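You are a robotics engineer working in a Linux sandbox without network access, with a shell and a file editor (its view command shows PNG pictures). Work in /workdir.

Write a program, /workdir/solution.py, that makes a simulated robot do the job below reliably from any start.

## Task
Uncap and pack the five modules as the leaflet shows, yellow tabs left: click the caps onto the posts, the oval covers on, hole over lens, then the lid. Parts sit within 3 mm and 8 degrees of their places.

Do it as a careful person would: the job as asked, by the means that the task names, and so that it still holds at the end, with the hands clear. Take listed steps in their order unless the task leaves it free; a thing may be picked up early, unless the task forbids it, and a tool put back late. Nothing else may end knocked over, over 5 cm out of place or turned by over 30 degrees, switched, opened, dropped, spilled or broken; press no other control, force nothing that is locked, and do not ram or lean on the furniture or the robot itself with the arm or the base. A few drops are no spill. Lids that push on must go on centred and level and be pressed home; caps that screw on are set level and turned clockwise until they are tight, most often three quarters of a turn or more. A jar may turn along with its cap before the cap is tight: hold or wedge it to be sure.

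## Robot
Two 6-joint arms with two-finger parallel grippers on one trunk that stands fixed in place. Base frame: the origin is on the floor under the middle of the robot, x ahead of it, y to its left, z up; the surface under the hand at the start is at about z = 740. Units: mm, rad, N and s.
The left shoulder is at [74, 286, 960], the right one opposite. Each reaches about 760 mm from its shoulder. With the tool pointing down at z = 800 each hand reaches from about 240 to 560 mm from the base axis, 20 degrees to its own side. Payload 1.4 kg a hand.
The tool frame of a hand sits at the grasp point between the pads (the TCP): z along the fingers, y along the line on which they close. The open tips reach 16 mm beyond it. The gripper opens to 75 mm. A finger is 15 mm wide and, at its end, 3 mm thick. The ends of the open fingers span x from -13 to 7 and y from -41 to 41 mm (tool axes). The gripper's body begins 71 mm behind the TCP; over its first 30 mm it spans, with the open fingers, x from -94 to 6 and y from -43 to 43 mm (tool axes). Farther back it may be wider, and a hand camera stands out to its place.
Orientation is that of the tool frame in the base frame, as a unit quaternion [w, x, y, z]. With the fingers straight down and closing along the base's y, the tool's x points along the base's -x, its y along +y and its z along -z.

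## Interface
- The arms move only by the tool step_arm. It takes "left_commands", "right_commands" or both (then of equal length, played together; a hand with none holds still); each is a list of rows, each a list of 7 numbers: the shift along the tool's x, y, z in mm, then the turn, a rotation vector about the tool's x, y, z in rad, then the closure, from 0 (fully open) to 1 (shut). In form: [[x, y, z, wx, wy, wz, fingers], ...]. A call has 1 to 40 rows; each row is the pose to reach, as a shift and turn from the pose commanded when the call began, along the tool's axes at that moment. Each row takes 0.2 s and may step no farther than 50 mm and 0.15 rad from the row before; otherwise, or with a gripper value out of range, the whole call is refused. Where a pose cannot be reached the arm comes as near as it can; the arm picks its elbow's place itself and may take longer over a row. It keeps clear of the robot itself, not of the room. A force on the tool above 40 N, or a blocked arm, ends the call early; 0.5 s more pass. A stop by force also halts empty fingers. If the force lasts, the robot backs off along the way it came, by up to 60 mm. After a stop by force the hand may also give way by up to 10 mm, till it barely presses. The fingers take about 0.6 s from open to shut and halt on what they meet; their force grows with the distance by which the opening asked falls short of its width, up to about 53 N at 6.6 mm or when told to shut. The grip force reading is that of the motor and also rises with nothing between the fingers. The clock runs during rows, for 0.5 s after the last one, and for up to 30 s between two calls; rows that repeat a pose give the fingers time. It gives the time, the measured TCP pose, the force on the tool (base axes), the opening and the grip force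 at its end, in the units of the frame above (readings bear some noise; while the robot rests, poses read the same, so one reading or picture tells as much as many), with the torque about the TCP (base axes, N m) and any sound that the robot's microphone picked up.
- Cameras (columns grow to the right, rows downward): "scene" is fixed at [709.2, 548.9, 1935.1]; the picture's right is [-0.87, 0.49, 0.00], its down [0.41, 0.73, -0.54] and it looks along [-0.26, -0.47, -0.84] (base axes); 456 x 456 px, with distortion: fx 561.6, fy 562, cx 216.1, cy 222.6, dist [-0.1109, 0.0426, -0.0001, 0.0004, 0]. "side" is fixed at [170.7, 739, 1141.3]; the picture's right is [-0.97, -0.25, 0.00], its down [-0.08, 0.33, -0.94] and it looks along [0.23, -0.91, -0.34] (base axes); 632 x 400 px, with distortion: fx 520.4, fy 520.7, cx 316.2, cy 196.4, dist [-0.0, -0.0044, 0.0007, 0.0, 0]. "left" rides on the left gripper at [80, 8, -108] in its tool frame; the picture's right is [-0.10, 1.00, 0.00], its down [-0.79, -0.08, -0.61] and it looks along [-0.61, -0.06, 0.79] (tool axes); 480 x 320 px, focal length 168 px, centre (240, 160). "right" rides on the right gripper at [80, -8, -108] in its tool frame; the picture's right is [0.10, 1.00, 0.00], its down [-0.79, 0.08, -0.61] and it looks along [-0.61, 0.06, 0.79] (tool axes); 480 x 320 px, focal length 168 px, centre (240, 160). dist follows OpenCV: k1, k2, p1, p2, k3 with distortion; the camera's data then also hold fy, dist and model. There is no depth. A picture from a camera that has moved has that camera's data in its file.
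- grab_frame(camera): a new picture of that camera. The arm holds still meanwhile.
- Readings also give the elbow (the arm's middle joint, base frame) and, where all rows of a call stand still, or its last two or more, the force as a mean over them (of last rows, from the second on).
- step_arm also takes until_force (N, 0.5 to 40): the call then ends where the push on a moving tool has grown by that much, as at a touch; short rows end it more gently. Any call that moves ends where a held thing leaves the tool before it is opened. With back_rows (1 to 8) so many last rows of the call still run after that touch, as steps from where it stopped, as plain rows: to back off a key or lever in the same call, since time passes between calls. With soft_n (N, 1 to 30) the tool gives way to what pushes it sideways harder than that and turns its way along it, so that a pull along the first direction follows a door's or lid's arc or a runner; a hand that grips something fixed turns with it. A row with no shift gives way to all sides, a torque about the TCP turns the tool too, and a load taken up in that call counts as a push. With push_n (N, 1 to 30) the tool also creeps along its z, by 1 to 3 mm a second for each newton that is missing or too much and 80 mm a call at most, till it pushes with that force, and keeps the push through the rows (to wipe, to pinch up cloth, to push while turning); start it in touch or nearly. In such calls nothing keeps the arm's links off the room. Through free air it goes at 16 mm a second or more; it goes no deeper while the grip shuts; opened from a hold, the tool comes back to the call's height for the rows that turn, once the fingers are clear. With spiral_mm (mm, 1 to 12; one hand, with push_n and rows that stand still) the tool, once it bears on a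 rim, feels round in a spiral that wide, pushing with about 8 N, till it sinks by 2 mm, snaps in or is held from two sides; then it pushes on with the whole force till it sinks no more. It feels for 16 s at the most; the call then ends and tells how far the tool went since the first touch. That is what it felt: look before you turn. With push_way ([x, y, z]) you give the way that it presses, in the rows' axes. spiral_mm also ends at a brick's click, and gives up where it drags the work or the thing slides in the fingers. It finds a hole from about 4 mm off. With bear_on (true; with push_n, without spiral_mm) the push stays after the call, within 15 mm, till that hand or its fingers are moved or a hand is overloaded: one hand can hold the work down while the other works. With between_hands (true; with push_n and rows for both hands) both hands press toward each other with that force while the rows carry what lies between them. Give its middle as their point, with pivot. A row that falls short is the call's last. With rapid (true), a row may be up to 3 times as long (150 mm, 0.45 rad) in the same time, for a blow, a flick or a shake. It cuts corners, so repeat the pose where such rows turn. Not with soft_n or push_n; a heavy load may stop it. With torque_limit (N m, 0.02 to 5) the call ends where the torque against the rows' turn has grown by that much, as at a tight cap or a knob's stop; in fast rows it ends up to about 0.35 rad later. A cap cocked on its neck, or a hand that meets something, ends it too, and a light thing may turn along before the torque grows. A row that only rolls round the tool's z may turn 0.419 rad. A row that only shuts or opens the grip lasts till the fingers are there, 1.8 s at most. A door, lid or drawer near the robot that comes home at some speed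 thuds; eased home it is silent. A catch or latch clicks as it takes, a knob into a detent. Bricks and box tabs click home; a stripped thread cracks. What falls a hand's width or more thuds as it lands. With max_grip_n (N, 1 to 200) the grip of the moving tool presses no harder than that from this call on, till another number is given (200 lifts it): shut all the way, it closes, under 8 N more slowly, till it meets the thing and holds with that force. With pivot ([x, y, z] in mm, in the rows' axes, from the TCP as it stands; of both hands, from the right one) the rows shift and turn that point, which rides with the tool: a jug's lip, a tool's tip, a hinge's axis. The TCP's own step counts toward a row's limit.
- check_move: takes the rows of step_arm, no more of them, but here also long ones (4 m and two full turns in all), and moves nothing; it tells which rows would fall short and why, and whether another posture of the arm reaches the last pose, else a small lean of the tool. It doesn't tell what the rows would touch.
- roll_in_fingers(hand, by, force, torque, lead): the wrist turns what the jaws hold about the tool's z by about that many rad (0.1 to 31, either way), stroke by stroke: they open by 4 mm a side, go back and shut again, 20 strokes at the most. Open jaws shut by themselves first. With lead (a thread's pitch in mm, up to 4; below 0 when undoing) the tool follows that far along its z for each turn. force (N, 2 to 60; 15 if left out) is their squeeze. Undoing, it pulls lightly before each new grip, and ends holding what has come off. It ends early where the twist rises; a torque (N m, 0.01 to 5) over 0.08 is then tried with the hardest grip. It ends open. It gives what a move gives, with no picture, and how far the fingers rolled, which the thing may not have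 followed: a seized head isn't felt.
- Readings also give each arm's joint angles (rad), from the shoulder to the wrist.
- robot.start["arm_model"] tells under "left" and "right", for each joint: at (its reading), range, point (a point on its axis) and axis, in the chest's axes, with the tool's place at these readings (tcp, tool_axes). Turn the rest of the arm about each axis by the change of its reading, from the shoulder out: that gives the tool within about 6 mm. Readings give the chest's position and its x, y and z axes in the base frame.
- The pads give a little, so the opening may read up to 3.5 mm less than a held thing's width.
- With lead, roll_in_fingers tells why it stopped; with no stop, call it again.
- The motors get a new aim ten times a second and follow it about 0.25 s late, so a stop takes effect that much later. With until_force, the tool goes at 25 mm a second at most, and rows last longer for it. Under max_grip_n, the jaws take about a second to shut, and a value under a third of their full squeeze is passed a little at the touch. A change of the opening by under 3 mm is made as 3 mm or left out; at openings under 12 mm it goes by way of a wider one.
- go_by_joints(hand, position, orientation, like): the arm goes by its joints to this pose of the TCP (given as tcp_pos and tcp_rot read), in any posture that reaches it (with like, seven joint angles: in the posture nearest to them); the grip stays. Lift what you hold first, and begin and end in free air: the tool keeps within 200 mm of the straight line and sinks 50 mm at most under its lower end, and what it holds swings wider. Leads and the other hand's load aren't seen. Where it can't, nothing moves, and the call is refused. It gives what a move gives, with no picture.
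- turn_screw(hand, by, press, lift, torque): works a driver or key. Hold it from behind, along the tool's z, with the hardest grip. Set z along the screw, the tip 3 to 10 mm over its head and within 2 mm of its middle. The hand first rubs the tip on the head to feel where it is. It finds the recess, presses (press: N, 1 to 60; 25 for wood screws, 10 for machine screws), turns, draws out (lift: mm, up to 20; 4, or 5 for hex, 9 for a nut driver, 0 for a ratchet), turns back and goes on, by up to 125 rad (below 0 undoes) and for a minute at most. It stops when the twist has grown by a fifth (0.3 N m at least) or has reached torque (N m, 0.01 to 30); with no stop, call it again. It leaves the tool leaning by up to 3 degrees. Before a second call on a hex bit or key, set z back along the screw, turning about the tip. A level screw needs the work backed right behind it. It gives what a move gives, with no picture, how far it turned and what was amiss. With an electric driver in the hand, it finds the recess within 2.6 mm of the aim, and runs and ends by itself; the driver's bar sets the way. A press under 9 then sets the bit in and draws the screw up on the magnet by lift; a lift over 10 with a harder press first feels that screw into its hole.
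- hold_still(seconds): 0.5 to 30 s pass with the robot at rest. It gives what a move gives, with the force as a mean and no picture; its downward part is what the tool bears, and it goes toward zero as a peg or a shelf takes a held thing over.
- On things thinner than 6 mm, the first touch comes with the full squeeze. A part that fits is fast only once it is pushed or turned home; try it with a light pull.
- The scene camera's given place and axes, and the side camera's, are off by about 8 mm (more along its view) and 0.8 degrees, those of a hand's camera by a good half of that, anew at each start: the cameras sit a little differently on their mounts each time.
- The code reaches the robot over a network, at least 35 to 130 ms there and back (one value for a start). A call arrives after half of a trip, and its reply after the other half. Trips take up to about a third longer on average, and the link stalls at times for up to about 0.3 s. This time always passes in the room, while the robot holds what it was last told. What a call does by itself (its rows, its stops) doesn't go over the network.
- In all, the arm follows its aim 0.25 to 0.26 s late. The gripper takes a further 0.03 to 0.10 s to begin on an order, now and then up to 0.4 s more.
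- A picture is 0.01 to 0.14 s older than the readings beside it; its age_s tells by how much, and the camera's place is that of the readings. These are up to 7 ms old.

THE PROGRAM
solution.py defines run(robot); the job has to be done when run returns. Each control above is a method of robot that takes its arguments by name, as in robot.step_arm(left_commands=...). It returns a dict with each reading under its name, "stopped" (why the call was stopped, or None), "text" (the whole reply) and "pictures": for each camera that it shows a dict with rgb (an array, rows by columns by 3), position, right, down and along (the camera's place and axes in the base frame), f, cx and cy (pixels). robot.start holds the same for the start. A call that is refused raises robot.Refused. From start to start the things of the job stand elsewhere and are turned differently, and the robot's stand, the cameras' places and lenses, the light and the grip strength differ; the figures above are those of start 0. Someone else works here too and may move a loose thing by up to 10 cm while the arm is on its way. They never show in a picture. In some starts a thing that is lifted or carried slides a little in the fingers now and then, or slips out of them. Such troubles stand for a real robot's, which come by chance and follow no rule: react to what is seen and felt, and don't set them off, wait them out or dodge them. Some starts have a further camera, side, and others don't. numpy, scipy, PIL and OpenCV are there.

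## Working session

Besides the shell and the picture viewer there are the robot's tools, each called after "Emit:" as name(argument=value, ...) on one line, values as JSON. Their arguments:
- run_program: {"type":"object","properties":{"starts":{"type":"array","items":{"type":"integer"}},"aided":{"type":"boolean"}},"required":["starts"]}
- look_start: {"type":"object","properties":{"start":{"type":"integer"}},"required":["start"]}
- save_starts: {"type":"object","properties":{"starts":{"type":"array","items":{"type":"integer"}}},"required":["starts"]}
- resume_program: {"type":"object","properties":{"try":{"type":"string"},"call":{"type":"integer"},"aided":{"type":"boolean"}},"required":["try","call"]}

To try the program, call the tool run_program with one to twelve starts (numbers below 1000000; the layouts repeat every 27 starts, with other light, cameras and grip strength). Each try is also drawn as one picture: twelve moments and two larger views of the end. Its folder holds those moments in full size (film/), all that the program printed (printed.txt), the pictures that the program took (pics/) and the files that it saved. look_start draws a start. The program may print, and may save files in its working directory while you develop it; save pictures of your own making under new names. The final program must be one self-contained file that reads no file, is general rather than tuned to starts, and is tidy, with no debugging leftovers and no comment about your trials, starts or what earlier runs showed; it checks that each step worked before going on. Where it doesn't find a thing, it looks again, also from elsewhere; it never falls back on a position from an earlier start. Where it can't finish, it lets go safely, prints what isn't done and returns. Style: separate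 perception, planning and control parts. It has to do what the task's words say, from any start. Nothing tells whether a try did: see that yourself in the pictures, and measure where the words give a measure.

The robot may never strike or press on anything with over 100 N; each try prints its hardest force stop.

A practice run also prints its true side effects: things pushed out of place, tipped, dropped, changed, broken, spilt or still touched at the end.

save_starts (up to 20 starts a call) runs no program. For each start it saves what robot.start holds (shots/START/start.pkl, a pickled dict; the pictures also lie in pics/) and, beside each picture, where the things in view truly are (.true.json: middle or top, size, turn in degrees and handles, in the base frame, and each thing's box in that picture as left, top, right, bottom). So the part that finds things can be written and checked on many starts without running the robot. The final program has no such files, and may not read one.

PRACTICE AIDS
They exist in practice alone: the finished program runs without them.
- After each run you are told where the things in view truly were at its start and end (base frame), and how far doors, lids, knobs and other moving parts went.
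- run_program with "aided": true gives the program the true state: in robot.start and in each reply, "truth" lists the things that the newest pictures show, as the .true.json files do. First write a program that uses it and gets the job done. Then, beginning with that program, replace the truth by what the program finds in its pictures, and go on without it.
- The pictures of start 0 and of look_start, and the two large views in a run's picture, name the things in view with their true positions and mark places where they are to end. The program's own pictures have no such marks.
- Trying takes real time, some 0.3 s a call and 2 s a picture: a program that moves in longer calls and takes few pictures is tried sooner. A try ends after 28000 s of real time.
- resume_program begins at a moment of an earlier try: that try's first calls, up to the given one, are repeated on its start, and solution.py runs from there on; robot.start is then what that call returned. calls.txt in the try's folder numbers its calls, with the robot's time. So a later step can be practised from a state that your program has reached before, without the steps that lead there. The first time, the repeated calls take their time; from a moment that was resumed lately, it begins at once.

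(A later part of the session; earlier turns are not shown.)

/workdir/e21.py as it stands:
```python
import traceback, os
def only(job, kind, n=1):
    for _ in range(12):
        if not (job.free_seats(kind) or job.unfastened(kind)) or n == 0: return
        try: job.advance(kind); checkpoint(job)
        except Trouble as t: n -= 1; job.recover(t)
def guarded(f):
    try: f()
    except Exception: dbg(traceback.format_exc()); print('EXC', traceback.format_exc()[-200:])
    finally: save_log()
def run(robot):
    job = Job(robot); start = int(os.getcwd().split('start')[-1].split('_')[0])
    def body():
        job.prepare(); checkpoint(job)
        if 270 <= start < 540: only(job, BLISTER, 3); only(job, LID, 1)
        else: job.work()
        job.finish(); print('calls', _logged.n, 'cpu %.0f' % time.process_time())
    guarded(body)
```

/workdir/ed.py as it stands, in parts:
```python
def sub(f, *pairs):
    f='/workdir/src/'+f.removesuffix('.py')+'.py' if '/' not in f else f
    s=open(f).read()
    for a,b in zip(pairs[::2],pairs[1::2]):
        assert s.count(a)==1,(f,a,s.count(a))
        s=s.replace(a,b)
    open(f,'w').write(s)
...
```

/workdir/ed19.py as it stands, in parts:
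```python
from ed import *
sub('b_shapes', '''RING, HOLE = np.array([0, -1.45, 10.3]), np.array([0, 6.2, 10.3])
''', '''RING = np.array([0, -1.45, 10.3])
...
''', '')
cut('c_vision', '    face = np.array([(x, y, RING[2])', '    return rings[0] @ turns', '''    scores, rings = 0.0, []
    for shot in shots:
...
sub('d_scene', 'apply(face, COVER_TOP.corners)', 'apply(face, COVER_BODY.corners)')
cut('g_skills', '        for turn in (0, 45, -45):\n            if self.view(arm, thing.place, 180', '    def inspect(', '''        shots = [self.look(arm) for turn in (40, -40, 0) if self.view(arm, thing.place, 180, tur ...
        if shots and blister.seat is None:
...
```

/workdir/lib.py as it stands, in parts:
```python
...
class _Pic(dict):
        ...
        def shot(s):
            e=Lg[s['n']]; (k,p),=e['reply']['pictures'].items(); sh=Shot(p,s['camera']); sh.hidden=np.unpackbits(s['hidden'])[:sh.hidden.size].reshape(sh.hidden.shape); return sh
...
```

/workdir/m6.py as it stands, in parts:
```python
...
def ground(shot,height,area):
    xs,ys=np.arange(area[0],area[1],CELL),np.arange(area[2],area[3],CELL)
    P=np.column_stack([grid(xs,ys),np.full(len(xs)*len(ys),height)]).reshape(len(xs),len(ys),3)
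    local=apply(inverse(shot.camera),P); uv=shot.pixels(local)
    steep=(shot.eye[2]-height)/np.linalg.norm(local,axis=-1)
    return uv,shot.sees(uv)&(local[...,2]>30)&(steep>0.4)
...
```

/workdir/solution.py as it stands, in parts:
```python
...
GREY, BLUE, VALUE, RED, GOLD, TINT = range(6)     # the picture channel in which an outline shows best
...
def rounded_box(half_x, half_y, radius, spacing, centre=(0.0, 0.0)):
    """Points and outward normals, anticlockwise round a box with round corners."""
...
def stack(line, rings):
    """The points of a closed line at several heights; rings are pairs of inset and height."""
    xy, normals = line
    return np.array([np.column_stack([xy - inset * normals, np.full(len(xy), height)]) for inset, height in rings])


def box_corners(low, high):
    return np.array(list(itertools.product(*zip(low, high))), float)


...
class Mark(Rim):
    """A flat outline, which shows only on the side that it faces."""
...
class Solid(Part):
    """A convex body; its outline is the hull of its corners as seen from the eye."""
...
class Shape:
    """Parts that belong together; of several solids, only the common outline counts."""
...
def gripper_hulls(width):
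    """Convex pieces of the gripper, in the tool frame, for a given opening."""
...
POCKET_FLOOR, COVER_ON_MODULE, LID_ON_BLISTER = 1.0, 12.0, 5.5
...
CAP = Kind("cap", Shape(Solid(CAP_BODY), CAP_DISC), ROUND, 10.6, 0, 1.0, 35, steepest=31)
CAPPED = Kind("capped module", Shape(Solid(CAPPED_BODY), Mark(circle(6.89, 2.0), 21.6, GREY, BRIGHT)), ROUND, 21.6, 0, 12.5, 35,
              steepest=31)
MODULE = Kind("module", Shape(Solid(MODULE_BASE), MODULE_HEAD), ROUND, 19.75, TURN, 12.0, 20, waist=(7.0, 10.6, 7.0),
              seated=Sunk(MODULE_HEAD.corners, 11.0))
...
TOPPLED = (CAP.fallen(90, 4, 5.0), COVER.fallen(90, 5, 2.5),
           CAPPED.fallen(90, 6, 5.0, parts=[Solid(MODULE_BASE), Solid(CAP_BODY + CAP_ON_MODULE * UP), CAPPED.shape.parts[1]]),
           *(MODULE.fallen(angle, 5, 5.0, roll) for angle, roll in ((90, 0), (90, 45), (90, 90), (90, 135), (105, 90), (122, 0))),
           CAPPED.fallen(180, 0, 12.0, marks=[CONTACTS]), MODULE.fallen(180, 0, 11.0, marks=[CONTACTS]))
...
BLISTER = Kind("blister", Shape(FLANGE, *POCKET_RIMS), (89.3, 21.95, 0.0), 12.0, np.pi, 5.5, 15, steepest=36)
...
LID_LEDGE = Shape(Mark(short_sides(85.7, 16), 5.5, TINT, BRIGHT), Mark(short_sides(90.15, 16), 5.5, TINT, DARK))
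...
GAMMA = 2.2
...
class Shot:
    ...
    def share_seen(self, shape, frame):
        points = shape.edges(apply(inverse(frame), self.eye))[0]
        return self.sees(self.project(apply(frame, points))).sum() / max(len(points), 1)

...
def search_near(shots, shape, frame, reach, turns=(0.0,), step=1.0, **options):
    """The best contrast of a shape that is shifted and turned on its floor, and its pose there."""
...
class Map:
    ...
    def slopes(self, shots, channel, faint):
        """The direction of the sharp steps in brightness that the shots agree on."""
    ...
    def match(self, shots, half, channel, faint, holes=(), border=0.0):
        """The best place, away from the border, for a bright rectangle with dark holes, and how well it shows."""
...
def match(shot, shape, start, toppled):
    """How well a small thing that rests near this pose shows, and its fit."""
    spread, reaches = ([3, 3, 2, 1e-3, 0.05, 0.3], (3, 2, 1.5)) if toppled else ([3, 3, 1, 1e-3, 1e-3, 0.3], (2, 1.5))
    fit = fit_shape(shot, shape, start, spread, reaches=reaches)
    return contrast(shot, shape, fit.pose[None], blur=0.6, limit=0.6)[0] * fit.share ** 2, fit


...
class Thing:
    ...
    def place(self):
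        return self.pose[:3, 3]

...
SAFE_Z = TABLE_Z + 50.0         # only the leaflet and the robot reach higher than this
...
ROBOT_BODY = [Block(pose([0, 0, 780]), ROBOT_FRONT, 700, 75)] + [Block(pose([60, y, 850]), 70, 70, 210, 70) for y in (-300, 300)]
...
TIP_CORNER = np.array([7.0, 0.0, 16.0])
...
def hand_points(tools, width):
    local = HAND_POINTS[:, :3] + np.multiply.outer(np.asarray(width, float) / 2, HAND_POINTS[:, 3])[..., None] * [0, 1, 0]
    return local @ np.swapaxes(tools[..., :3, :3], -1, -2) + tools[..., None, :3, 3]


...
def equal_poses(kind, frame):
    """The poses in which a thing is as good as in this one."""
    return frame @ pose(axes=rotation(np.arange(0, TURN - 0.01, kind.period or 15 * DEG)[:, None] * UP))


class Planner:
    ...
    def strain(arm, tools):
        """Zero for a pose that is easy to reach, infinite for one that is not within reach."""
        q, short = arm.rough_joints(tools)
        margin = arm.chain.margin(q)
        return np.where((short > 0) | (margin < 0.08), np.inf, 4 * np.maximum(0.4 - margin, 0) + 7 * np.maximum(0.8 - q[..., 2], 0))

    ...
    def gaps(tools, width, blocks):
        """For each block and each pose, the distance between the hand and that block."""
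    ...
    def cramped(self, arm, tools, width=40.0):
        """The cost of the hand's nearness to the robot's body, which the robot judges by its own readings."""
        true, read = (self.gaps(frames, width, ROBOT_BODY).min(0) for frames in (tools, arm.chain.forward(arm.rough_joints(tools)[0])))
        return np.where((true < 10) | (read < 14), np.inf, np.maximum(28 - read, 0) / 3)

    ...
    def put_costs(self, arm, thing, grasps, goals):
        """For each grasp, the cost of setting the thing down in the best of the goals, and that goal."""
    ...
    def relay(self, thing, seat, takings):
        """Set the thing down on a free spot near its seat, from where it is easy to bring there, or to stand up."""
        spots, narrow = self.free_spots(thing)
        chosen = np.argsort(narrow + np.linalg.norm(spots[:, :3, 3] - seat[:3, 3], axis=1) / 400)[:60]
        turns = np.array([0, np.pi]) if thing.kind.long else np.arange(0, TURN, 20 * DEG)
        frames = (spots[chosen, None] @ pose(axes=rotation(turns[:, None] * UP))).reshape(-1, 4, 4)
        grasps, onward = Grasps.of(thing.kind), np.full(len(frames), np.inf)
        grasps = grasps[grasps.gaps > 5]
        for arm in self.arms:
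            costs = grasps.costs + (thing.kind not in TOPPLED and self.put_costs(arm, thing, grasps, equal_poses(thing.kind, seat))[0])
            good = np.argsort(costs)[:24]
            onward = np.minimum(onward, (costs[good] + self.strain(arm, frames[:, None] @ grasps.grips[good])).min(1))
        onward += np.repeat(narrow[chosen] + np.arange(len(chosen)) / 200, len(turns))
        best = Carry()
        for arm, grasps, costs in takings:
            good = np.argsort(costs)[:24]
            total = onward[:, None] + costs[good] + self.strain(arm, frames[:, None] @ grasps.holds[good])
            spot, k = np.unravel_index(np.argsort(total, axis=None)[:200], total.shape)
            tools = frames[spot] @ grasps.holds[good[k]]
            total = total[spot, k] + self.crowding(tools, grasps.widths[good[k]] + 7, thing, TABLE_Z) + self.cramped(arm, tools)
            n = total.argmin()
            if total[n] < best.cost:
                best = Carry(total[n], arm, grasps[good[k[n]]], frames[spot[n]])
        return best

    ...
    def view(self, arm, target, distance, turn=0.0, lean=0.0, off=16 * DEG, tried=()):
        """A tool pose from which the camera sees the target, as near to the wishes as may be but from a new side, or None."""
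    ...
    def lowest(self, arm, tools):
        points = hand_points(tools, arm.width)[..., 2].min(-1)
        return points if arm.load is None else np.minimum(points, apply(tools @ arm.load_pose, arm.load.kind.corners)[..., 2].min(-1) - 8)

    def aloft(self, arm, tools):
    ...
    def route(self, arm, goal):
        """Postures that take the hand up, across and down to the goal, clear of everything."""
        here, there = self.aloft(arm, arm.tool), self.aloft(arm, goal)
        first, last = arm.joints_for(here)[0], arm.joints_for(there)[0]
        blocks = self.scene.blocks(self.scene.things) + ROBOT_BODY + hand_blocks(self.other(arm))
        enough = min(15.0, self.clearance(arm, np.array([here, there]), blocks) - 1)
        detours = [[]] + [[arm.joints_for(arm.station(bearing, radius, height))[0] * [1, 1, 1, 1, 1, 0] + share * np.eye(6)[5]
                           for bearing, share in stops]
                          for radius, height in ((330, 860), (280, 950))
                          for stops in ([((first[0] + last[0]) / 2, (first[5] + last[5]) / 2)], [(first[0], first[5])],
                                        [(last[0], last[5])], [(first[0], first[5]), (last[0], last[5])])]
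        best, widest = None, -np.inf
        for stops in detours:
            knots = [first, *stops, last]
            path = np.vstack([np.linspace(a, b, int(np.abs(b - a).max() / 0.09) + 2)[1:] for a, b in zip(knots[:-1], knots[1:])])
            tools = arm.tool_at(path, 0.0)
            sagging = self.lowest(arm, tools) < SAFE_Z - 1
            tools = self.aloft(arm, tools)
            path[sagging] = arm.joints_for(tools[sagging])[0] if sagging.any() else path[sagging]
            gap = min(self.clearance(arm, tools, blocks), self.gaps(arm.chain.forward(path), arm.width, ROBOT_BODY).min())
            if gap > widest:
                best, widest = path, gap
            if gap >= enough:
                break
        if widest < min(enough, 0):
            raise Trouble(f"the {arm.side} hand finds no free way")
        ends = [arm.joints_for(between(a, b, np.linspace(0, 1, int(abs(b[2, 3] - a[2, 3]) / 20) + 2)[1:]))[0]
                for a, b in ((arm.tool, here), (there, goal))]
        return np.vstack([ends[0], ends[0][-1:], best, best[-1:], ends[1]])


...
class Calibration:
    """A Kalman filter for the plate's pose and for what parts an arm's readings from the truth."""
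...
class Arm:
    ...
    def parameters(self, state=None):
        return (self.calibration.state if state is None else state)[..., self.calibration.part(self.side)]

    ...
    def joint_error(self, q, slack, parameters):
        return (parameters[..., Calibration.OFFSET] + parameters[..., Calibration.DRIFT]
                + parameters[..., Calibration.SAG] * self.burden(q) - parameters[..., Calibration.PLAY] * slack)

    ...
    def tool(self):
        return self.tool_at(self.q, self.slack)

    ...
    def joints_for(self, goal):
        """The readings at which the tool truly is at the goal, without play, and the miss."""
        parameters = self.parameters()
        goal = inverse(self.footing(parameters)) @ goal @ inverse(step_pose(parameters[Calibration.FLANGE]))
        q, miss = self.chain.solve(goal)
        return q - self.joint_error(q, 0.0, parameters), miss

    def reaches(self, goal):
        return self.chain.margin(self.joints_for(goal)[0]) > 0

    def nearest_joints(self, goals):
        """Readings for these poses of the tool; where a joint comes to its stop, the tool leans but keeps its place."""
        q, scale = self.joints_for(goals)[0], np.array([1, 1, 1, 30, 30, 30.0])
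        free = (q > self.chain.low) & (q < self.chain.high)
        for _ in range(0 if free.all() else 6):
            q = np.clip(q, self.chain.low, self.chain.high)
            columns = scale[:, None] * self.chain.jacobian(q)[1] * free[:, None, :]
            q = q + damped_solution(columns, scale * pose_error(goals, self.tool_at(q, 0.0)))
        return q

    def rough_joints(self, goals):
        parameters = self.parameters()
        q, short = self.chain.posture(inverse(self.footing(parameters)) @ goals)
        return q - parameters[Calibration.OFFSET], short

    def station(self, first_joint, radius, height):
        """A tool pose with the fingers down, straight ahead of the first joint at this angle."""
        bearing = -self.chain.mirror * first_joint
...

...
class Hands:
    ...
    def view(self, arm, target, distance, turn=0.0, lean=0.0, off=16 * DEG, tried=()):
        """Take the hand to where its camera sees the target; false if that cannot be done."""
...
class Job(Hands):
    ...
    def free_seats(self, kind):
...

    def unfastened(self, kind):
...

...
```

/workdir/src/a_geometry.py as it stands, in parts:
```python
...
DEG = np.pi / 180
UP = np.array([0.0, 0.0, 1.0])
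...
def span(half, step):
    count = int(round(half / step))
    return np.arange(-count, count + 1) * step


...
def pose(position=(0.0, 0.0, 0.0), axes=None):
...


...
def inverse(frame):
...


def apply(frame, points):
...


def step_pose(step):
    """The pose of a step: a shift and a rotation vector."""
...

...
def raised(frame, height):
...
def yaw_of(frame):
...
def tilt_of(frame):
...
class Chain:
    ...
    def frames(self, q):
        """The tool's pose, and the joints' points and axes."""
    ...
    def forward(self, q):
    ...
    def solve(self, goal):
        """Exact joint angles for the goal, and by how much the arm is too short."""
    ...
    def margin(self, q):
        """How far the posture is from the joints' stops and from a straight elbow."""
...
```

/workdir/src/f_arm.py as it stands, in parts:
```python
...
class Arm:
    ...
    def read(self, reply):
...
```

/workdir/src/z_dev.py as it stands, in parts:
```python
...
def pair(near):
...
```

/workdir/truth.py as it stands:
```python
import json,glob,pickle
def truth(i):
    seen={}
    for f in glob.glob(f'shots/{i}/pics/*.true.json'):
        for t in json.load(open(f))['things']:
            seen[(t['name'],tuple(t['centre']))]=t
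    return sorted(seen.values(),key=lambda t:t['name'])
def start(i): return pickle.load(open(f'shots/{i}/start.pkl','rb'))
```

```bash
cd /workdir && grep "DIP cover\|DOWN cover\|TROUBLE\|foot\|deliver cover" runs/057_start617/dev.txt | sed 's/calls [0-9]* //; s/  */ /g' | cut -c1-130 | head -60
```

```text
 deliver cover 1 cost 0.8 True
 foot [ 1.22 0.1 -1.13] tips 3.1 [-3.1 -1.2 7.2]
 DIP cover [0. 0.] [ 1.3 -0.7 -3.4 -10.5 -1. -0. ] -1.1 true [ 1 -1 11] yaw -91 -91 tilt 10 5 mod [392 -5 762]
 DOWN cover [-0.5 -0.3 -1.4 0.7 0.4 -0.4] -1.2 1
 deliver cover 0 cost 1.6 True
 foot [ 0.3 0.03 -0.35] tips 1.5 [1.6 1.7 8.4]
 DIP cover [0. 0.] [ 0.2 -0.4 -2. -9.9 -0.4 0.4] 0.2 true [ 1 -1 13] yaw -99 -98 tilt 10 1 mod [395 -38 761]
 DIP cover [0. 0.] [ 1.4 -1.9 -6. -11.2 -1.6 0.5] -3.6 true [ 1 -1 8] yaw -99 -98 tilt 11 4 mod [394 -39 762]
 DOWN cover [ 0.8 -0.2 -0.9 0.4 -0.3 0.5] -0.8 1
 deliver cover 2 cost 0.7 False
 deliver cover 3 cost 0.6 True
 foot [ 3.05 -0.25 -3.77] tips 5.4 [-3.6 1.3 9.2]
 DIP cover [0. 0.] [ 0.5 -0.3 -0. -8.4 0.5 0.2] 1.8 true [ 0 -1 16] yaw -92 -89 tilt 10 2 mod [393 64 761]
 DIP cover [0. 0.] [ 0.3 0.4 0.3 -8.9 0.8 0.4] 2.2 true [-1 -1 16] yaw -92 -89 tilt 11 1 mod [393 64 761]
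 DIP cover [ 1.6 -1.6] [ 0.5 0.4 0.2 -9.3 1.1 0.6] 2.2 true [-1 -2 16] yaw -92 -88 tilt 11 1 mod [393 65 761]
 DIP cover [-1.6 -1.6] [-0.1 -0.2 0.5 -9.4 0.2 0.1] 2.5 true [-2 0 17] yaw -90 -89 tilt 12 1 mod [393 64 761]
 DIP cover [0. 1.6] [ -0.8 -0.8 -4.1 -10.4 1.1 -0.2] -1.9 true [ 1 1 11] yaw -91 -89 tilt 12 3 mod [392 64 762]
 DOWN cover [ 0.3 1.8 -1.5 0.8 -0. 0. ] -1.4 1
 deliver cover 2 cost 0.7 False
 deliver cover 2 cost 1.1 True
 foot [ 2.97 -0.23 -2.95] tips 4.1 [-5.9 4.2 8.7]
 DIP cover [0. 0.] [ 0.7 1.5 -0.2 -9.3 0.3 -0.7] 1.8 true [ 1 -2 16] yaw -93 -89 tilt 11 3 mod [395 29 761]
 DIP cover [0. 0.] [ -0.5 -0.8 -0.1 -10.4 1.2 -1.2] 2.2 true [-1 -1 16] yaw -93 -89 tilt 12 2 mod [393 30 761]
 DIP cover [ 1.6 -1.6] [ 0.6 0.6 -0.2 -9.2 0.3 -0.2] 1.8 true [-1 -1 16] yaw -91 -89 tilt 11 2 mod [393 30 761]
 DIP cover [-1.6 -1.6] [ 0.1 0.7 -0. -10.2 0.3 -0.2] 2.2 true [-1 -1 16] yaw -90 -89 tilt 11 2 mod [393 31 761]
 DIP cover [0. 1.6] [ -0. 0.7 -0.3 -10.9 1. -0.6] 2.1 true [ 1 -1 16] yaw -90 -88 tilt 12 1 mod [393 31 761]
 DIP cover [1.6 1.6] [ 0.4 0.7 0.3 -9.9 0.4 0.1] 2.5 true [ 1 -2 17] yaw -89 -87 tilt 11 2 mod [393 31 761]
 DIP cover [-1.6 1.6] [ 0.4 0.9 0.2 -9.7 0.1 -0.6] 2.3 true [ 0 -1 16] yaw -87 -87 tilt 11 1 mod [393 31 761]
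 DIP cover [ 0. -3.2] [ 0.4 0.2 0.2 -10.5 0.9 -1.1] 2.5 true [-2 -1 16] yaw -87 -86 tilt 12 1 mod [393 31 761]
 DIP cover [3.2 0. ] [ 0.3 0.9 -0.3 -9.5 0.2 0.1] 1.8 true [ 1 -2 16] yaw -86 -85 tilt 10 2 mod [393 31 761]
 DIP cover [-3.2 0. ] [ 1.5 1.3 0.5 -9.9 0.3 0.1] 2.7 true [ 1 -1 17] yaw -86 -85 tilt 11 2 mod [393 30 761]
TROUBLE the cover finds no way into its seat
 deliver cover 2 cost 0.0 True
 foot [ 2.15 0.17 -1.57] tips 7.5 [-2.2 0.3 8.3]
 DIP cover [0. 0.] [ 2. -1.1 -5.9 -9.4 -0.8 -0.1] -3.8 true [0 0 8] yaw -85 -88 tilt 8 1 mod [393 28 761]
 DOWN cover [-1.5 -0.1 -0.2 1.3 0.4 -0.4] 0.1 1
 deliver cover 4 cost 1.2 True
 foot [ 1.49 -0.11 -1.93] tips 3.8 [-0.9 -0.5 8.4]
 DIP cover [0. 0.] [-0.1 -1.3 -0.5 -9.9 0.8 -0.7] 1.6 true [-4 -2 17] yaw -104 -91 tilt 12 1 mod [394 98 761]
 DIP cover [0. 0.] [-0.4 -1.9 -0.6 -9.7 0.6 -0.5] 1.5 true [-5 0 16] yaw -104 -91 tilt 12 1 mod [393 98 761]
 DIP cover [ 1.6 -1.6] [ 0.4 1.1 -0.4 -9.8 0.5 -0.3] 1.8 true [-3 -2 17] yaw -103 -91 tilt 12 1 mod [393 98 761]
 DIP cover [-1.6 -1.6] [-0.2 0.3 -0.9 -9.4 0.1 -0.1] 1.2 true [-2 0 16] yaw -93 -90 tilt 12 2 mod [393 98 761]
 DIP cover [0. 1.6] [ 0.8 1.3 -0.9 -9.2 0.3 -0.2] 1.1 true [ 1 -3 16] yaw -93 -90 tilt 12 1 mod [393 99 761]
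 DIP cover [1.6 1.6] [ -0.2 -0.4 -0.7 -10.2 0.8 -0.3] 1.5 true [-1 -1 16] yaw -93 -89 tilt 13 1 mod [393 99 761]
 DIP cover [-1.6 1.6] [ 0.1 0.8 -0.8 -9.1 0.3 -0. ] 1.2 true [-1 -1 16] yaw -92 -89 tilt 11 1 mod [393 99 761]
 DIP cover [ 0. -3.2] [ 0.4 -0.2 0.3 -9.4 0.9 -0.4] 2.3 true [-4 -2 17] yaw -92 -89 tilt 12 1 mod [393 99 761]
 DIP cover [3.2 0. ] [-0.2 0.2 -0.1 -9.3 0.7 -0.2] 1.9 true [-2 -2 16] yaw -92 -88 tilt 12 1 mod [393 99 761]
 DIP cover [-3.2 0. ] [-0.6 -0.4 -0.2 -9.5 0.3 -0.1] 1.8 true [-2 1 16] yaw -89 -88 tilt 12 2 mod [393 99 761]
TROUBLE the cover finds no way into its seat
 deliver cover 4 cost 0.7 True
 foot [ 1.43 -0.06 -1.84] tips 3.5 [-3.1 0.6 7.4]
 DIP cover [0. 0.] [-0.7 -0.1 -5.5 -9. 0.6 -0.4] -3.5 true [0 0 9] yaw -86 -86 tilt 10 1 mod [393 99 761]
 DOWN cover [ 0.9 2.1 -1.2 1. 0.2 -0.6] -0.9 1
```

```bash
cd /workdir && sed -n 1,32p src/a_geometry.py; grep -n "joints_for" src/*.py | grep -v "\[0\]" | cut -c1-160; cat mk.sh; cat > final.sh <<'EOF'
#!/bin/bash
cat src/[a-y]_*.py | grep -v '# DEV$' > ${1:-final.py}
EOF
chmod +x final.sh; ./final.sh; awk 'length>130{print FILENAME":"FNR": "length}' final.py | tr '\n' ' '; python -m pyflakes final.py 2>&1 | head; grep -n "def solve" -A16 src/a_geometry.py
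```

```text
"""Uncap five camera modules and pack them in a blister, as the leaflet shows.

The file has five parts: geometry, the shapes of the things, perception, planning and
control. Lengths are in mm and angles in rad; a pose is a 4 x 4 matrix in the base frame.
"""
import collections
import contextlib
import functools
import itertools

import cv2
import numpy as np
from scipy.optimize import linprog
from scipy.spatial.transform import Rotation

# ======================================================================================
# Geometry
# ======================================================================================

DEG = np.pi / 180
UP = np.array([0.0, 0.0, 1.0])
FINGERS_DOWN = np.diag([-1.0, 1.0, -1.0])


def grid(*ranges):
    """All combinations of values from the ranges, one in each row."""
    return np.stack(np.meshgrid(*ranges, indexing="ij"), -1).reshape(-1, len(ranges))


def span(half, step):
    count = int(round(half / step))
    return np.arange(-count, count + 1) * step
src/f_arm.py:161:    def joints_for(self, goal):
#!/bin/bash
cat src/[a-y]_*.py src/z_dev.py "$@" > solution.py
final.py:552: 131 final.py:602: 139 final.py:766: 133 final.py:879: 131 final.py:923: 135 final.py:1268: 131 final.py:1294: 140 final.py:1311: 131 final.py:1317: 131 final.py:1320: 133 final.py:1444: 131 final.py:1510: 132 final.py:1533: 135 final.py:1545: 132 final.py:1616: 135 final.py:1650: 145 final.py:1680: 131 final.py:1709: 136 final.py:1736: 137 final.py:1755: 138 final.py:1946: 132 final.py:1993: 135 final.py:1995: 133 final.py:2075: 131 final.py:2234: 133 final.py:2603: 133 final.py:2756: 134 final.py:2827: 132 final.py:3065: 138 
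python3.13: No module named pyflakes
199:    def solve(self, goal):
200-        """Exact joint angles for the goal, and by how much the arm is too short."""
201-        q, short = self.posture(goal)
202-        scale = np.array([1, 1, 1, 200, 200, 200.0])
203-        for _ in range(2):
204-            tool, jacobian = self.jacobian(q)
205-            q = q + damped_solution(scale[:, None] * jacobian, scale * pose_error(goal, tool)) * (short == 0)[..., None]
206-        return q, short
207-
208-    def margin(self, q):
209-        """How far the posture is from the joints' stops and from a straight elbow."""
210-        return np.minimum(q - self.low, self.high - q).min(-1)
```

```bash
cd /workdir && grep -n "\.solve(" src/*.py | grep -v linalg | cut -c1-140; cat > unused.py <<'EOF'
import ast,collections,sys
src=open('final.py').read(); T=ast.parse(src)
loads=collections.Counter()
for n in ast.walk(T):
    if isinstance(n,ast.Name) and isinstance(n.ctx,ast.Load): loads[n.id]+=1
    if isinstance(n,ast.Attribute) and isinstance(n.ctx,ast.Load): loads[n.attr]+=1
for n in ast.walk(T):
    if isinstance(n,(ast.FunctionDef,ast.ClassDef)) and not loads[n.name] and not n.name.startswith('__'): print('unused def',n.name)
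    if isinstance(n,ast.Attribute) and isinstance(n.ctx,ast.Store) and not loads[n.attr]: print('unused attr',n.attr,n.lineno)
    if isinstance(n,ast.Name) and isinstance(n.ctx,ast.Store) and not loads[n.id] and n.id!='_': print('unused name',n.id,n.lineno)
    if isinstance(n,ast.FunctionDef):
        st={m.id for m in ast.walk(n) if isinstance(m,ast.Name) and isinstance(m.ctx,ast.Store)}|{a.arg for a in n.args.args}
        ld={m.id for m in ast.walk(n) if isinstance(m,ast.Name) and isinstance(m.ctx,ast.Load)}
        for v in st-ld-{'_','self','cls'}: print('unused local',v,'in',n.name)
import builtins
defined={n.name for n in ast.walk(T) if isinstance(n,(ast.FunctionDef,ast.ClassDef))}|{n.id for n in ast.walk(T) if isinstance(n,ast.Name) and isinstance(n.ctx,ast.Store)}|{a.arg for n in ast.walk(T) if isinstance(n,ast.arguments) for a in n.args+[x for x in (n.vararg,n.kwarg) if x]}|{(a.asname or a.name) for n in ast.walk(T) if isinstance(n,(ast.Import,ast.ImportFrom)) for a in n.names}|{n.name for n in ast.walk(T) if isinstance(n,ast.ExceptHandler)}
print('undefined',{n.id for n in ast.walk(T) if isinstance(n,ast.Name)}-defined-set(dir(builtins)))
EOF
python unused.py; awk 'length>130{print FNR": "$0}' final.py
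```

```text
src/f_arm.py:165:        q, miss = self.chain.solve(goal)
src/f_arm.py:249:                self.aim_q = self.chain.solve(frame)[0]
unused def tilt_of
unused def run
unused local eye in outline
undefined set()
552: LID_OVER_TRAY = Shape(Solid(stack(rounded_box(92.0, 24.4, 2.0, 1.5), [(1.75, 19.2), (0.45, 18.6), (0, 10), (0, -0.5)]), 160, TINT),
602:         self.channels = [light.mean(2), blue.copy(), light.max(2), red - green, green - blue + 0.005, (red - green) / (red + green + 0.01)]
766:         points = grid(way * np.arange(low, high, 0.5), span(15, 1.5), [LID_ON_BLISTER]) + shifts[:, None, None] * np.array([1, 0, 0])
879:             score = allowed * sum(cv2.filter2D(slopes[..., k], -1, kernel[..., k], borderType=cv2.BORDER_CONSTANT) for k in (0, 1))
923:     if yellow.max() < 0.1 * bright or not 22 < np.count_nonzero(weights) < 260 or 2 * (np.median(head) / 255) ** GAMMA > 0.16 * bright:
1268:             score, frame = max((ground.match(clear, kind.size[:2], GREY, *look, 100) for ground in maps), key=lambda pair: pair[0])
1294:         known, count = [thing.place for thing in self.things if not thing.kind.long and thing.place[2] < place[2] + 30], len(self.strangers)
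1311:             thing.kinds, thing.score = kinds, thing.score * (0.7 if thing.kind.upright in (CAP, MODULE) and CAPPED in kinds else 1)
1317:         turns = np.arange(0, kind.period + 1e-3, 12 * DEG) if toppled else np.arange(0, np.pi * bool(kind.period) + 1e-3, 20 * DEG)
1320:             frame, reach, turns = search_near(shots[:1], shape, frame, reach, turns, 1.5, blur=0.8)[1], 4.5, span(12 * DEG, 12 * DEG)
1444:         twist = np.where(askew > 1.5, 2.0, (2.5 + 3 * slant) * askew ** 2)      # a thing that turns may roll off the pads' corners
1510:         return np.where((short > 0) | (margin < 0.08), np.inf, 4 * np.maximum(0.4 - margin, 0) + 7 * np.maximum(0.8 - q[..., 2], 0))
1533:         true, read = (self.gaps(frames, width, ROBOT_BODY).min(0) for frames in (tools, arm.chain.forward(arm.rough_joints(tools)[0])))
1545:         costs[fair] += np.max([self.cramped(arm, raised(tools[fair], height), grasps.openings[fair]) for height in (0, 25)], axis=0)
1616:             costs = grasps.costs + (thing.kind not in TOPPLED and self.put_costs(arm, thing, grasps, equal_poses(thing.kind, seat))[0])
1650:         costs = np.repeat(narrow, len(turns)) + self.strain(arm, tools) + np.linalg.norm((tools - arm.tool)[:, :3] @ [50, 0, 0, 1], axis=1) / 200
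1680:         costs += self.strain(arm, tools) + self.cramped(arm, tools) + np.linalg.norm(tools[:, :3, 0] - arm.tool[:3, 0], axis=1) / 4
1709:         for tools in (frames[place] @ inverse(holder.load_pose), frames[place] @ takes.grips[k], frames[place] @ back @ takes.grips[k]):
1736:         costs[(self.gaps(tools, arm.width, blocks).min(0) < 20) | (hand_points(tools, arm.width)[..., 2].min(-1) < SAFE_Z - 10)] = np.inf
1755:         return points if arm.load is None else np.minimum(points, apply(tools @ arm.load_pose, arm.load.kind.corners)[..., 2].min(-1) - 8)
1946:         return pose(self.chain.forward(self.MIDDLE)[:3, 3]) @ step_pose(parameters[..., Calibration.BASE]) @ pose(-true[..., :3, 3])
1993:         hand = gripper_hulls(self.width) + [box_corners((-90, -45, -215), (5, 45, -100)), box_corners((0, -22, -134), (104, 22, -102))]
1995:         return [apply(self.tool, hull) for hull in hand] + [np.vstack([a + cube, b + cube]) for a, b in zip(joints[:4], joints[1:5])]
2075:             count = int(max(np.linalg.norm(step[:3]) / 44, np.linalg.norm(step[3:]) / 0.135, np.abs(aim - last).max() / 0.135)) + 1
2234:         if np.linalg.norm(shot.eye - apply(self.scene.plate, [-40, 0, 0])) < 300 and clear.share_seen(shape, self.scene.plate) > 0.4:
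2603:                 if np.linalg.norm((arm.load.place - goal[:3, 3])[:2]) < 1.3 and abs(yaw_of(inverse(goal) @ arm.load.pose)) < 2 * DEG:
2756:                 height = CAPPED.low + 0.5 if out == 1 else MODULE.low    # that of the tips: after a miss they are just above the base
2827:             if any(self.view(arm, target, distance, turn * DEG, lean * DEG, off * DEG) for distance, off in ((220, 25), (270, 10))):
3065:         steps = [BLISTER] if self.free_seats(BLISTER) else [kind for kind in self.STEPS if self.free_seats(kind) or self.unfastened(kind)]
```

```bash
cd /workdir && grep -n "def tilt_of" -A4 src/a_geometry.py && cat > ed20.py <<'EOF'
from ed import *
import re
s=open('src/a_geometry.py').read(); m=re.search(r'def tilt_of.*?\n\n\n',s,re.S); open('src/a_geometry.py','w').write(s.replace(m.group(0),''))
open('src/z_dev.py','a').write(m.group(0).rstrip()+'\n')
sub('a_geometry','''"""Exact joint angles for the goal, and by how much the arm is too short."""''','''"""Exact joint angles for the goal; rough ones where the arm is too short for it."""''',
''' * (short == 0)[..., None]
        return q, short
''',''' * (short == 0)[..., None]
        return q
''')
sub('f_arm','''"""The readings at which the tool truly is at the goal, without play, and the miss."""''','''"""The readings at which the tool truly is at the goal, without play."""''',
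'''        q, miss = self.chain.solve(goal)
        return q - self.joint_error(q, 0.0, parameters), miss
''','''        q = self.chain.solve(goal)
        return q - self.joint_error(q, 0.0, parameters)
''','self.chain.solve(frame)[0]','self.chain.solve(frame)','self.joints_for(goal)[0]','self.joints_for(goal)','self.joints_for(goals)[0]','self.joints_for(goals)',
'''        return pose(self.chain.forward(self.MIDDLE)[:3, 3]) @ step_pose(parameters[..., Calibration.BASE]) @ pose(-true[..., :3, 3])
''','''        read = self.chain.forward(self.MIDDLE)
        return pose(read[:3, 3]) @ step_pose(parameters[..., Calibration.BASE]) @ pose(-true[..., :3, 3])
''',
'''        hand = gripper_hulls(self.width) + [box_corners((-90, -45, -215), (5, 45, -100)), box_corners((0, -22, -134), (104, 22, -102))]
''','''        wrist, camera = box_corners((-90, -45, -215), (5, 45, -100)), box_corners((0, -22, -134), (104, 22, -102))
''',
'''        return [apply(self.tool, hull) for hull in hand] + [np.vstack([a + cube, b + cube]) for a, b in zip(joints[:4], joints[1:5])]
''','''        links = [np.vstack([a + cube, b + cube]) for a, b in zip(joints[:4], joints[1:5])]
        return [apply(self.tool, hull) for hull in gripper_hulls(self.width) + [wrist, camera]] + links
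''',
'''            count = int(max(np.linalg.norm(step[:3]) / 44, np.linalg.norm(step[3:]) / 0.135, np.abs(aim - last).max() / 0.135)) + 1
''','''            turn = max(np.linalg.norm(step[3:]), np.abs(aim - last).max())
            count = int(max(np.linalg.norm(step[:3]) / 44, turn / 0.135)) + 1
''')
sub('b_shapes','''LID_OVER_TRAY = Shape(Solid(stack(rounded_box(92.0, 24.4, 2.0, 1.5), [(1.75, 19.2), (0.45, 18.6), (0, 10), (0, -0.5)]), 160, TINT),
                      LID_LEDGE, Mark(''','''LID_BODY = stack(rounded_box(92.0, 24.4, 2.0, 1.5), [(1.75, 19.2), (0.45, 18.6), (0, 10), (0, -0.5)])
LID_OVER_TRAY = Shape(Solid(LID_BODY, 160, TINT), LID_LEDGE,
                      Mark(''')
sub('c_vision','''red - green, green - blue + 0.005, (red - green) / (red + green + 0.01)]''','''red - green, green - blue + 0.005,
                         (red - green) / (red + green + 0.01)]''',
'''[LID_ON_BLISTER]) + shifts[:, None, None] * np.array([1, 0, 0])''','''[LID_ON_BLISTER]) + shifts[:, None, None] * [1, 0, 0]''',
'''            score = allowed * sum(cv2.filter2D(slopes[..., k], -1, kernel[..., k], borderType=cv2.BORDER_CONSTANT) for k in (0, 1))
''','''            score = allowed * sum(cv2.filter2D(slopes[..., k], -1, kernel[..., k], borderType=cv2.BORDER_CONSTANT)
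                                  for k in (0, 1))
''',
'''    if yellow.max() < 0.1 * bright or not 22 < np.count_nonzero(weights) < 260 or 2 * (np.median(head) / 255) ** GAMMA > 0.16 * bright:
''','''    dark_head = (np.median(head) / 255) ** GAMMA <= 0.08 * bright
    if yellow.max() < 0.1 * bright or not 22 < np.count_nonzero(weights) < 260 or not dark_head:
''')
sub('d_scene','''            score, frame = max((ground.match(clear, kind.size[:2], GREY, *look, 100) for ground in maps), key=lambda pair: pair[0])
''','''            matches = [ground.match(clear, kind.size[:2], GREY, *look, 100) for ground in maps]
            score, frame = max(matches, key=lambda pair: pair[0])
''',
'''        known, count = [thing.place for thing in self.things if not thing.kind.long and thing.place[2] < place[2] + 30], len(self.strangers)
''','''        known = [thing.place for thing in self.things if not thing.kind.long and thing.place[2] < place[2] + 30]
        count = len(self.strangers)
''',
'''            thing.kinds, thing.score = kinds, thing.score * (0.7 if thing.kind.upright in (CAP, MODULE) and CAPPED in kinds else 1)
''','''            thing.score *= 0.7 if thing.kind.upright in (CAP, MODULE) and CAPPED in kinds else 1
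            thing.kinds = kinds
''',
'''        turns = np.arange(0, kind.period + 1e-3, 12 * DEG) if toppled else np.arange(0, np.pi * bool(kind.period) + 1e-3, 20 * DEG)
''','''        period, step = (kind.period, 12 * DEG) if toppled else (np.pi * bool(kind.period), 20 * DEG)
        turns = np.arange(0, period + 1e-3, step)
''',
'''            frame, reach, turns = search_near(shots[:1], shape, frame, reach, turns, 1.5, blur=0.8)[1], 4.5, span(12 * DEG, 12 * DEG)
''','''            frame = search_near(shots[:1], shape, frame, reach, turns, 1.5, blur=0.8)[1]
            reach, turns = 4.5, span(step, step)
''')
sub('e_plan','''(2.5 + 3 * slant) * askew ** 2)      # a thing that turns may roll off the pads' corners''','''(2.5 + 3 * slant) * askew ** 2)      # a thing that turns may roll off the pads''',
'''        return np.where((short > 0) | (margin < 0.08), np.inf, 4 * np.maximum(0.4 - margin, 0) + 7 * np.maximum(0.8 - q[..., 2], 0))
''','''        costs = 4 * np.maximum(0.4 - margin, 0) + 7 * np.maximum(0.8 - q[..., 2], 0)
        return np.where((short > 0) | (margin < 0.08), np.inf, costs)
''',
'''        true, read = (self.gaps(frames, width, ROBOT_BODY).min(0) for frames in (tools, arm.chain.forward(arm.rough_joints(tools)[0])))
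''','''        as_read = arm.chain.forward(arm.rough_joints(tools)[0])
        true, read = (self.gaps(frames, width, ROBOT_BODY).min(0) for frames in (tools, as_read))
''',
'''        costs[fair] += np.max([self.cramped(arm, raised(tools[fair], height), grasps.openings[fair]) for height in (0, 25)], axis=0)
''','''        costs[fair] += np.maximum(*(self.cramped(arm, raised(tools[fair], up), grasps.openings[fair]) for up in (0, 25)))
''',
'''        grasps = grasps[grasps.gaps > 5]
''','''        grasps, goals = grasps[grasps.gaps > 5], equal_poses(thing.kind, seat)
''',
'''            costs = grasps.costs + (thing.kind not in TOPPLED and self.put_costs(arm, thing, grasps, equal_poses(thing.kind, seat))[0])
''','''            costs = grasps.costs + (0 if thing.kind in TOPPLED else self.put_costs(arm, thing, grasps, goals)[0])
''',
'''        costs = np.repeat(narrow, len(turns)) + self.strain(arm, tools) + np.linalg.norm((tools - arm.tool)[:, :3] @ [50, 0, 0, 1], axis=1) / 200
''','''        way = np.linalg.norm((tools - arm.tool)[:, :3] @ [50, 0, 0, 1], axis=1)
        costs = np.repeat(narrow, len(turns)) + self.strain(arm, tools) + way / 200
''',
'''np.linalg.norm(tools[:, :3, 0] - arm.tool[:3, 0], axis=1) / 4''','''np.linalg.norm((tools - arm.tool)[:, :3, 0], axis=1) / 4''',
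'''        for tools in (frames[place] @ inverse(holder.load_pose), frames[place] @ takes.grips[k], frames[place] @ back @ takes.grips[k]):
            total += 4 * np.maximum(1 - self.gaps(tools, 45.0, blocks).min(0) / 30, 0) ** 2
''','''        for grips in (inverse(holder.load_pose), takes.grips[k], back @ takes.grips[k]):
            total += 4 * np.maximum(1 - self.gaps(frames[place] @ grips, 45.0, blocks).min(0) / 30, 0) ** 2
''',
'''        costs[(self.gaps(tools, arm.width, blocks).min(0) < 20) | (hand_points(tools, arm.width)[..., 2].min(-1) < SAFE_Z - 10)] = np.inf
''','''        costs[self.gaps(tools, arm.width, blocks).min(0) < 20] = np.inf
        costs[hand_points(tools, arm.width)[..., 2].min(-1) < SAFE_Z - 10] = np.inf
''',
'''        points = hand_points(tools, arm.width)[..., 2].min(-1)
        return points if arm.load is None else np.minimum(points, apply(tools @ arm.load_pose, arm.load.kind.corners)[..., 2].min(-1) - 8)
''','''        """The height of the lowest point of the hand, or of its load with a margin."""
        hand = hand_points(tools, arm.width)[..., 2].min(-1)
        if arm.load is None:
            return hand
        return np.minimum(hand, apply(tools @ arm.load_pose, arm.load.kind.corners)[..., 2].min(-1) - 8)
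''',
'arm.joints_for(here)[0], arm.joints_for(there)[0]','arm.joints_for(here), arm.joints_for(there)',
'arm.joints_for(arm.station(bearing, radius, height))[0]','arm.joints_for(arm.station(bearing, radius, height))',
'arm.joints_for(tools[sagging])[0]','arm.joints_for(tools[sagging])','/ 20) + 2)[1:]))[0]','/ 20) + 2)[1:]))')
sub('g_skills','''        if np.linalg.norm(shot.eye - apply(self.scene.plate, [-40, 0, 0])) < 300 and clear.share_seen(shape, self.scene.plate) > 0.4:
''','''        near = np.linalg.norm(shot.eye - apply(self.scene.plate, [-40, 0, 0])) < 300
        if near and clear.share_seen(shape, self.scene.plate) > 0.4:
''',
'''                if np.linalg.norm((arm.load.place - goal[:3, 3])[:2]) < 1.3 and abs(yaw_of(inverse(goal) @ arm.load.pose)) < 2 * DEG:
''','''                off = inverse(goal) @ arm.load.pose
                if np.linalg.norm(off[:2, 3]) < 1.3 and abs(yaw_of(off)) < 2 * DEG:
''',
'''                height = CAPPED.low + 0.5 if out == 1 else MODULE.low    # that of the tips: after a miss they are just above the base
                arm.load_pose = arm.load_pose @ pose((apply(inverse(arm.load_pose), TIP_CORNER)[2] - height) * UP)
''','''                tips = CAPPED.low + 0.5 if out == 1 else MODULE.low     # after a miss they are just above the base
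                arm.load_pose = arm.load_pose @ pose((apply(inverse(arm.load_pose), TIP_CORNER)[2] - tips) * UP)
''')
sub('h_job','''            if any(self.view(arm, target, distance, turn * DEG, lean * DEG, off * DEG) for distance, off in ((220, 25), (270, 10))):
''','''            if any(self.view(arm, target, far, turn * DEG, lean * DEG, off * DEG) for far, off in ((220, 25), (270, 10))):
''',
'''        steps = [BLISTER] if self.free_seats(BLISTER) else [kind for kind in self.STEPS if self.free_seats(kind) or self.unfastened(kind)]
''','''        steps = [BLISTER]
        if not self.free_seats(BLISTER):
            steps = [kind for kind in self.STEPS if self.free_seats(kind) or self.unfastened(kind)]
''')
EOF
python ed20.py && ./final.sh && python unused.py; awk 'length>130{print FNR": "$0}' final.py; grep -n "joints_for" src/*.py | grep "\[0\]" | cut -c1-170; ./mk.sh e21.py; python -c "
import ast;ast.parse(open('solution.py').read())"; python x14.py | tail -4
```

```text
107:def tilt_of(frame):
108-    return np.arccos(np.clip(frame[2, 2], -1, 1))
109-
110-
111-def wrap(angle, period=2 * np.pi):
unused def run
unused local eye in outline
undefined set()Traceback (most recent call last):
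  File "/workdir/x14.py", line 9, in <module>
    print(p.arm.side,'%.1f'%p.cost,'lean %.0f'%(180-tilt_of(g.grips)/DEG),'askew %.0f'%(COVER.askew(g.grips)/DEG),'open %.1f'%g.openings,'tip',apply(g.grips,TIP_CORNER).round(1),pl.gaps((c.level@g.grips)[None],g.openings,[sc.pocket_walls(c.place)]))
                                                    ^^^^^^^
NameError: name 'tilt_of' is not defined
```

```bash
cd /workdir && echo "def tilt_of(frame): return np.arccos(np.clip(frame[2, 2], -1, 1))" >> lib.py && python x14.py | tail -4; df -h /workdir | tail -1; du -sh runs; cat tr.py | head -30
```

```text
right 5.0 lean 38 askew 0 open 20.1 tip [0.  1.2 5. ] [[1.14]]
63.999999999999986
65.89703779316433
65.89703779316432
/dev/vda        252G   30G   52G  37% /
25G	runs
from lib import *
import sys
# tr.py RUN name : when does a true thing tilt
L=loadlog(sys.argv[1]); last={}
for e in L:
    for t in e['reply'].get('truth',[]) or []:
        if (t.get('tilt') or 0)>25 and (t.get('tilt') or 0)<155 and t['centre'][2]<775:
            key=(t['name'],tuple(np.round(np.array(t['centre'][:2])/15)))
            if key not in last: print(e['n'],t['name'],t['centre'],t['yaw'],t['tilt']); last[key]=1
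```

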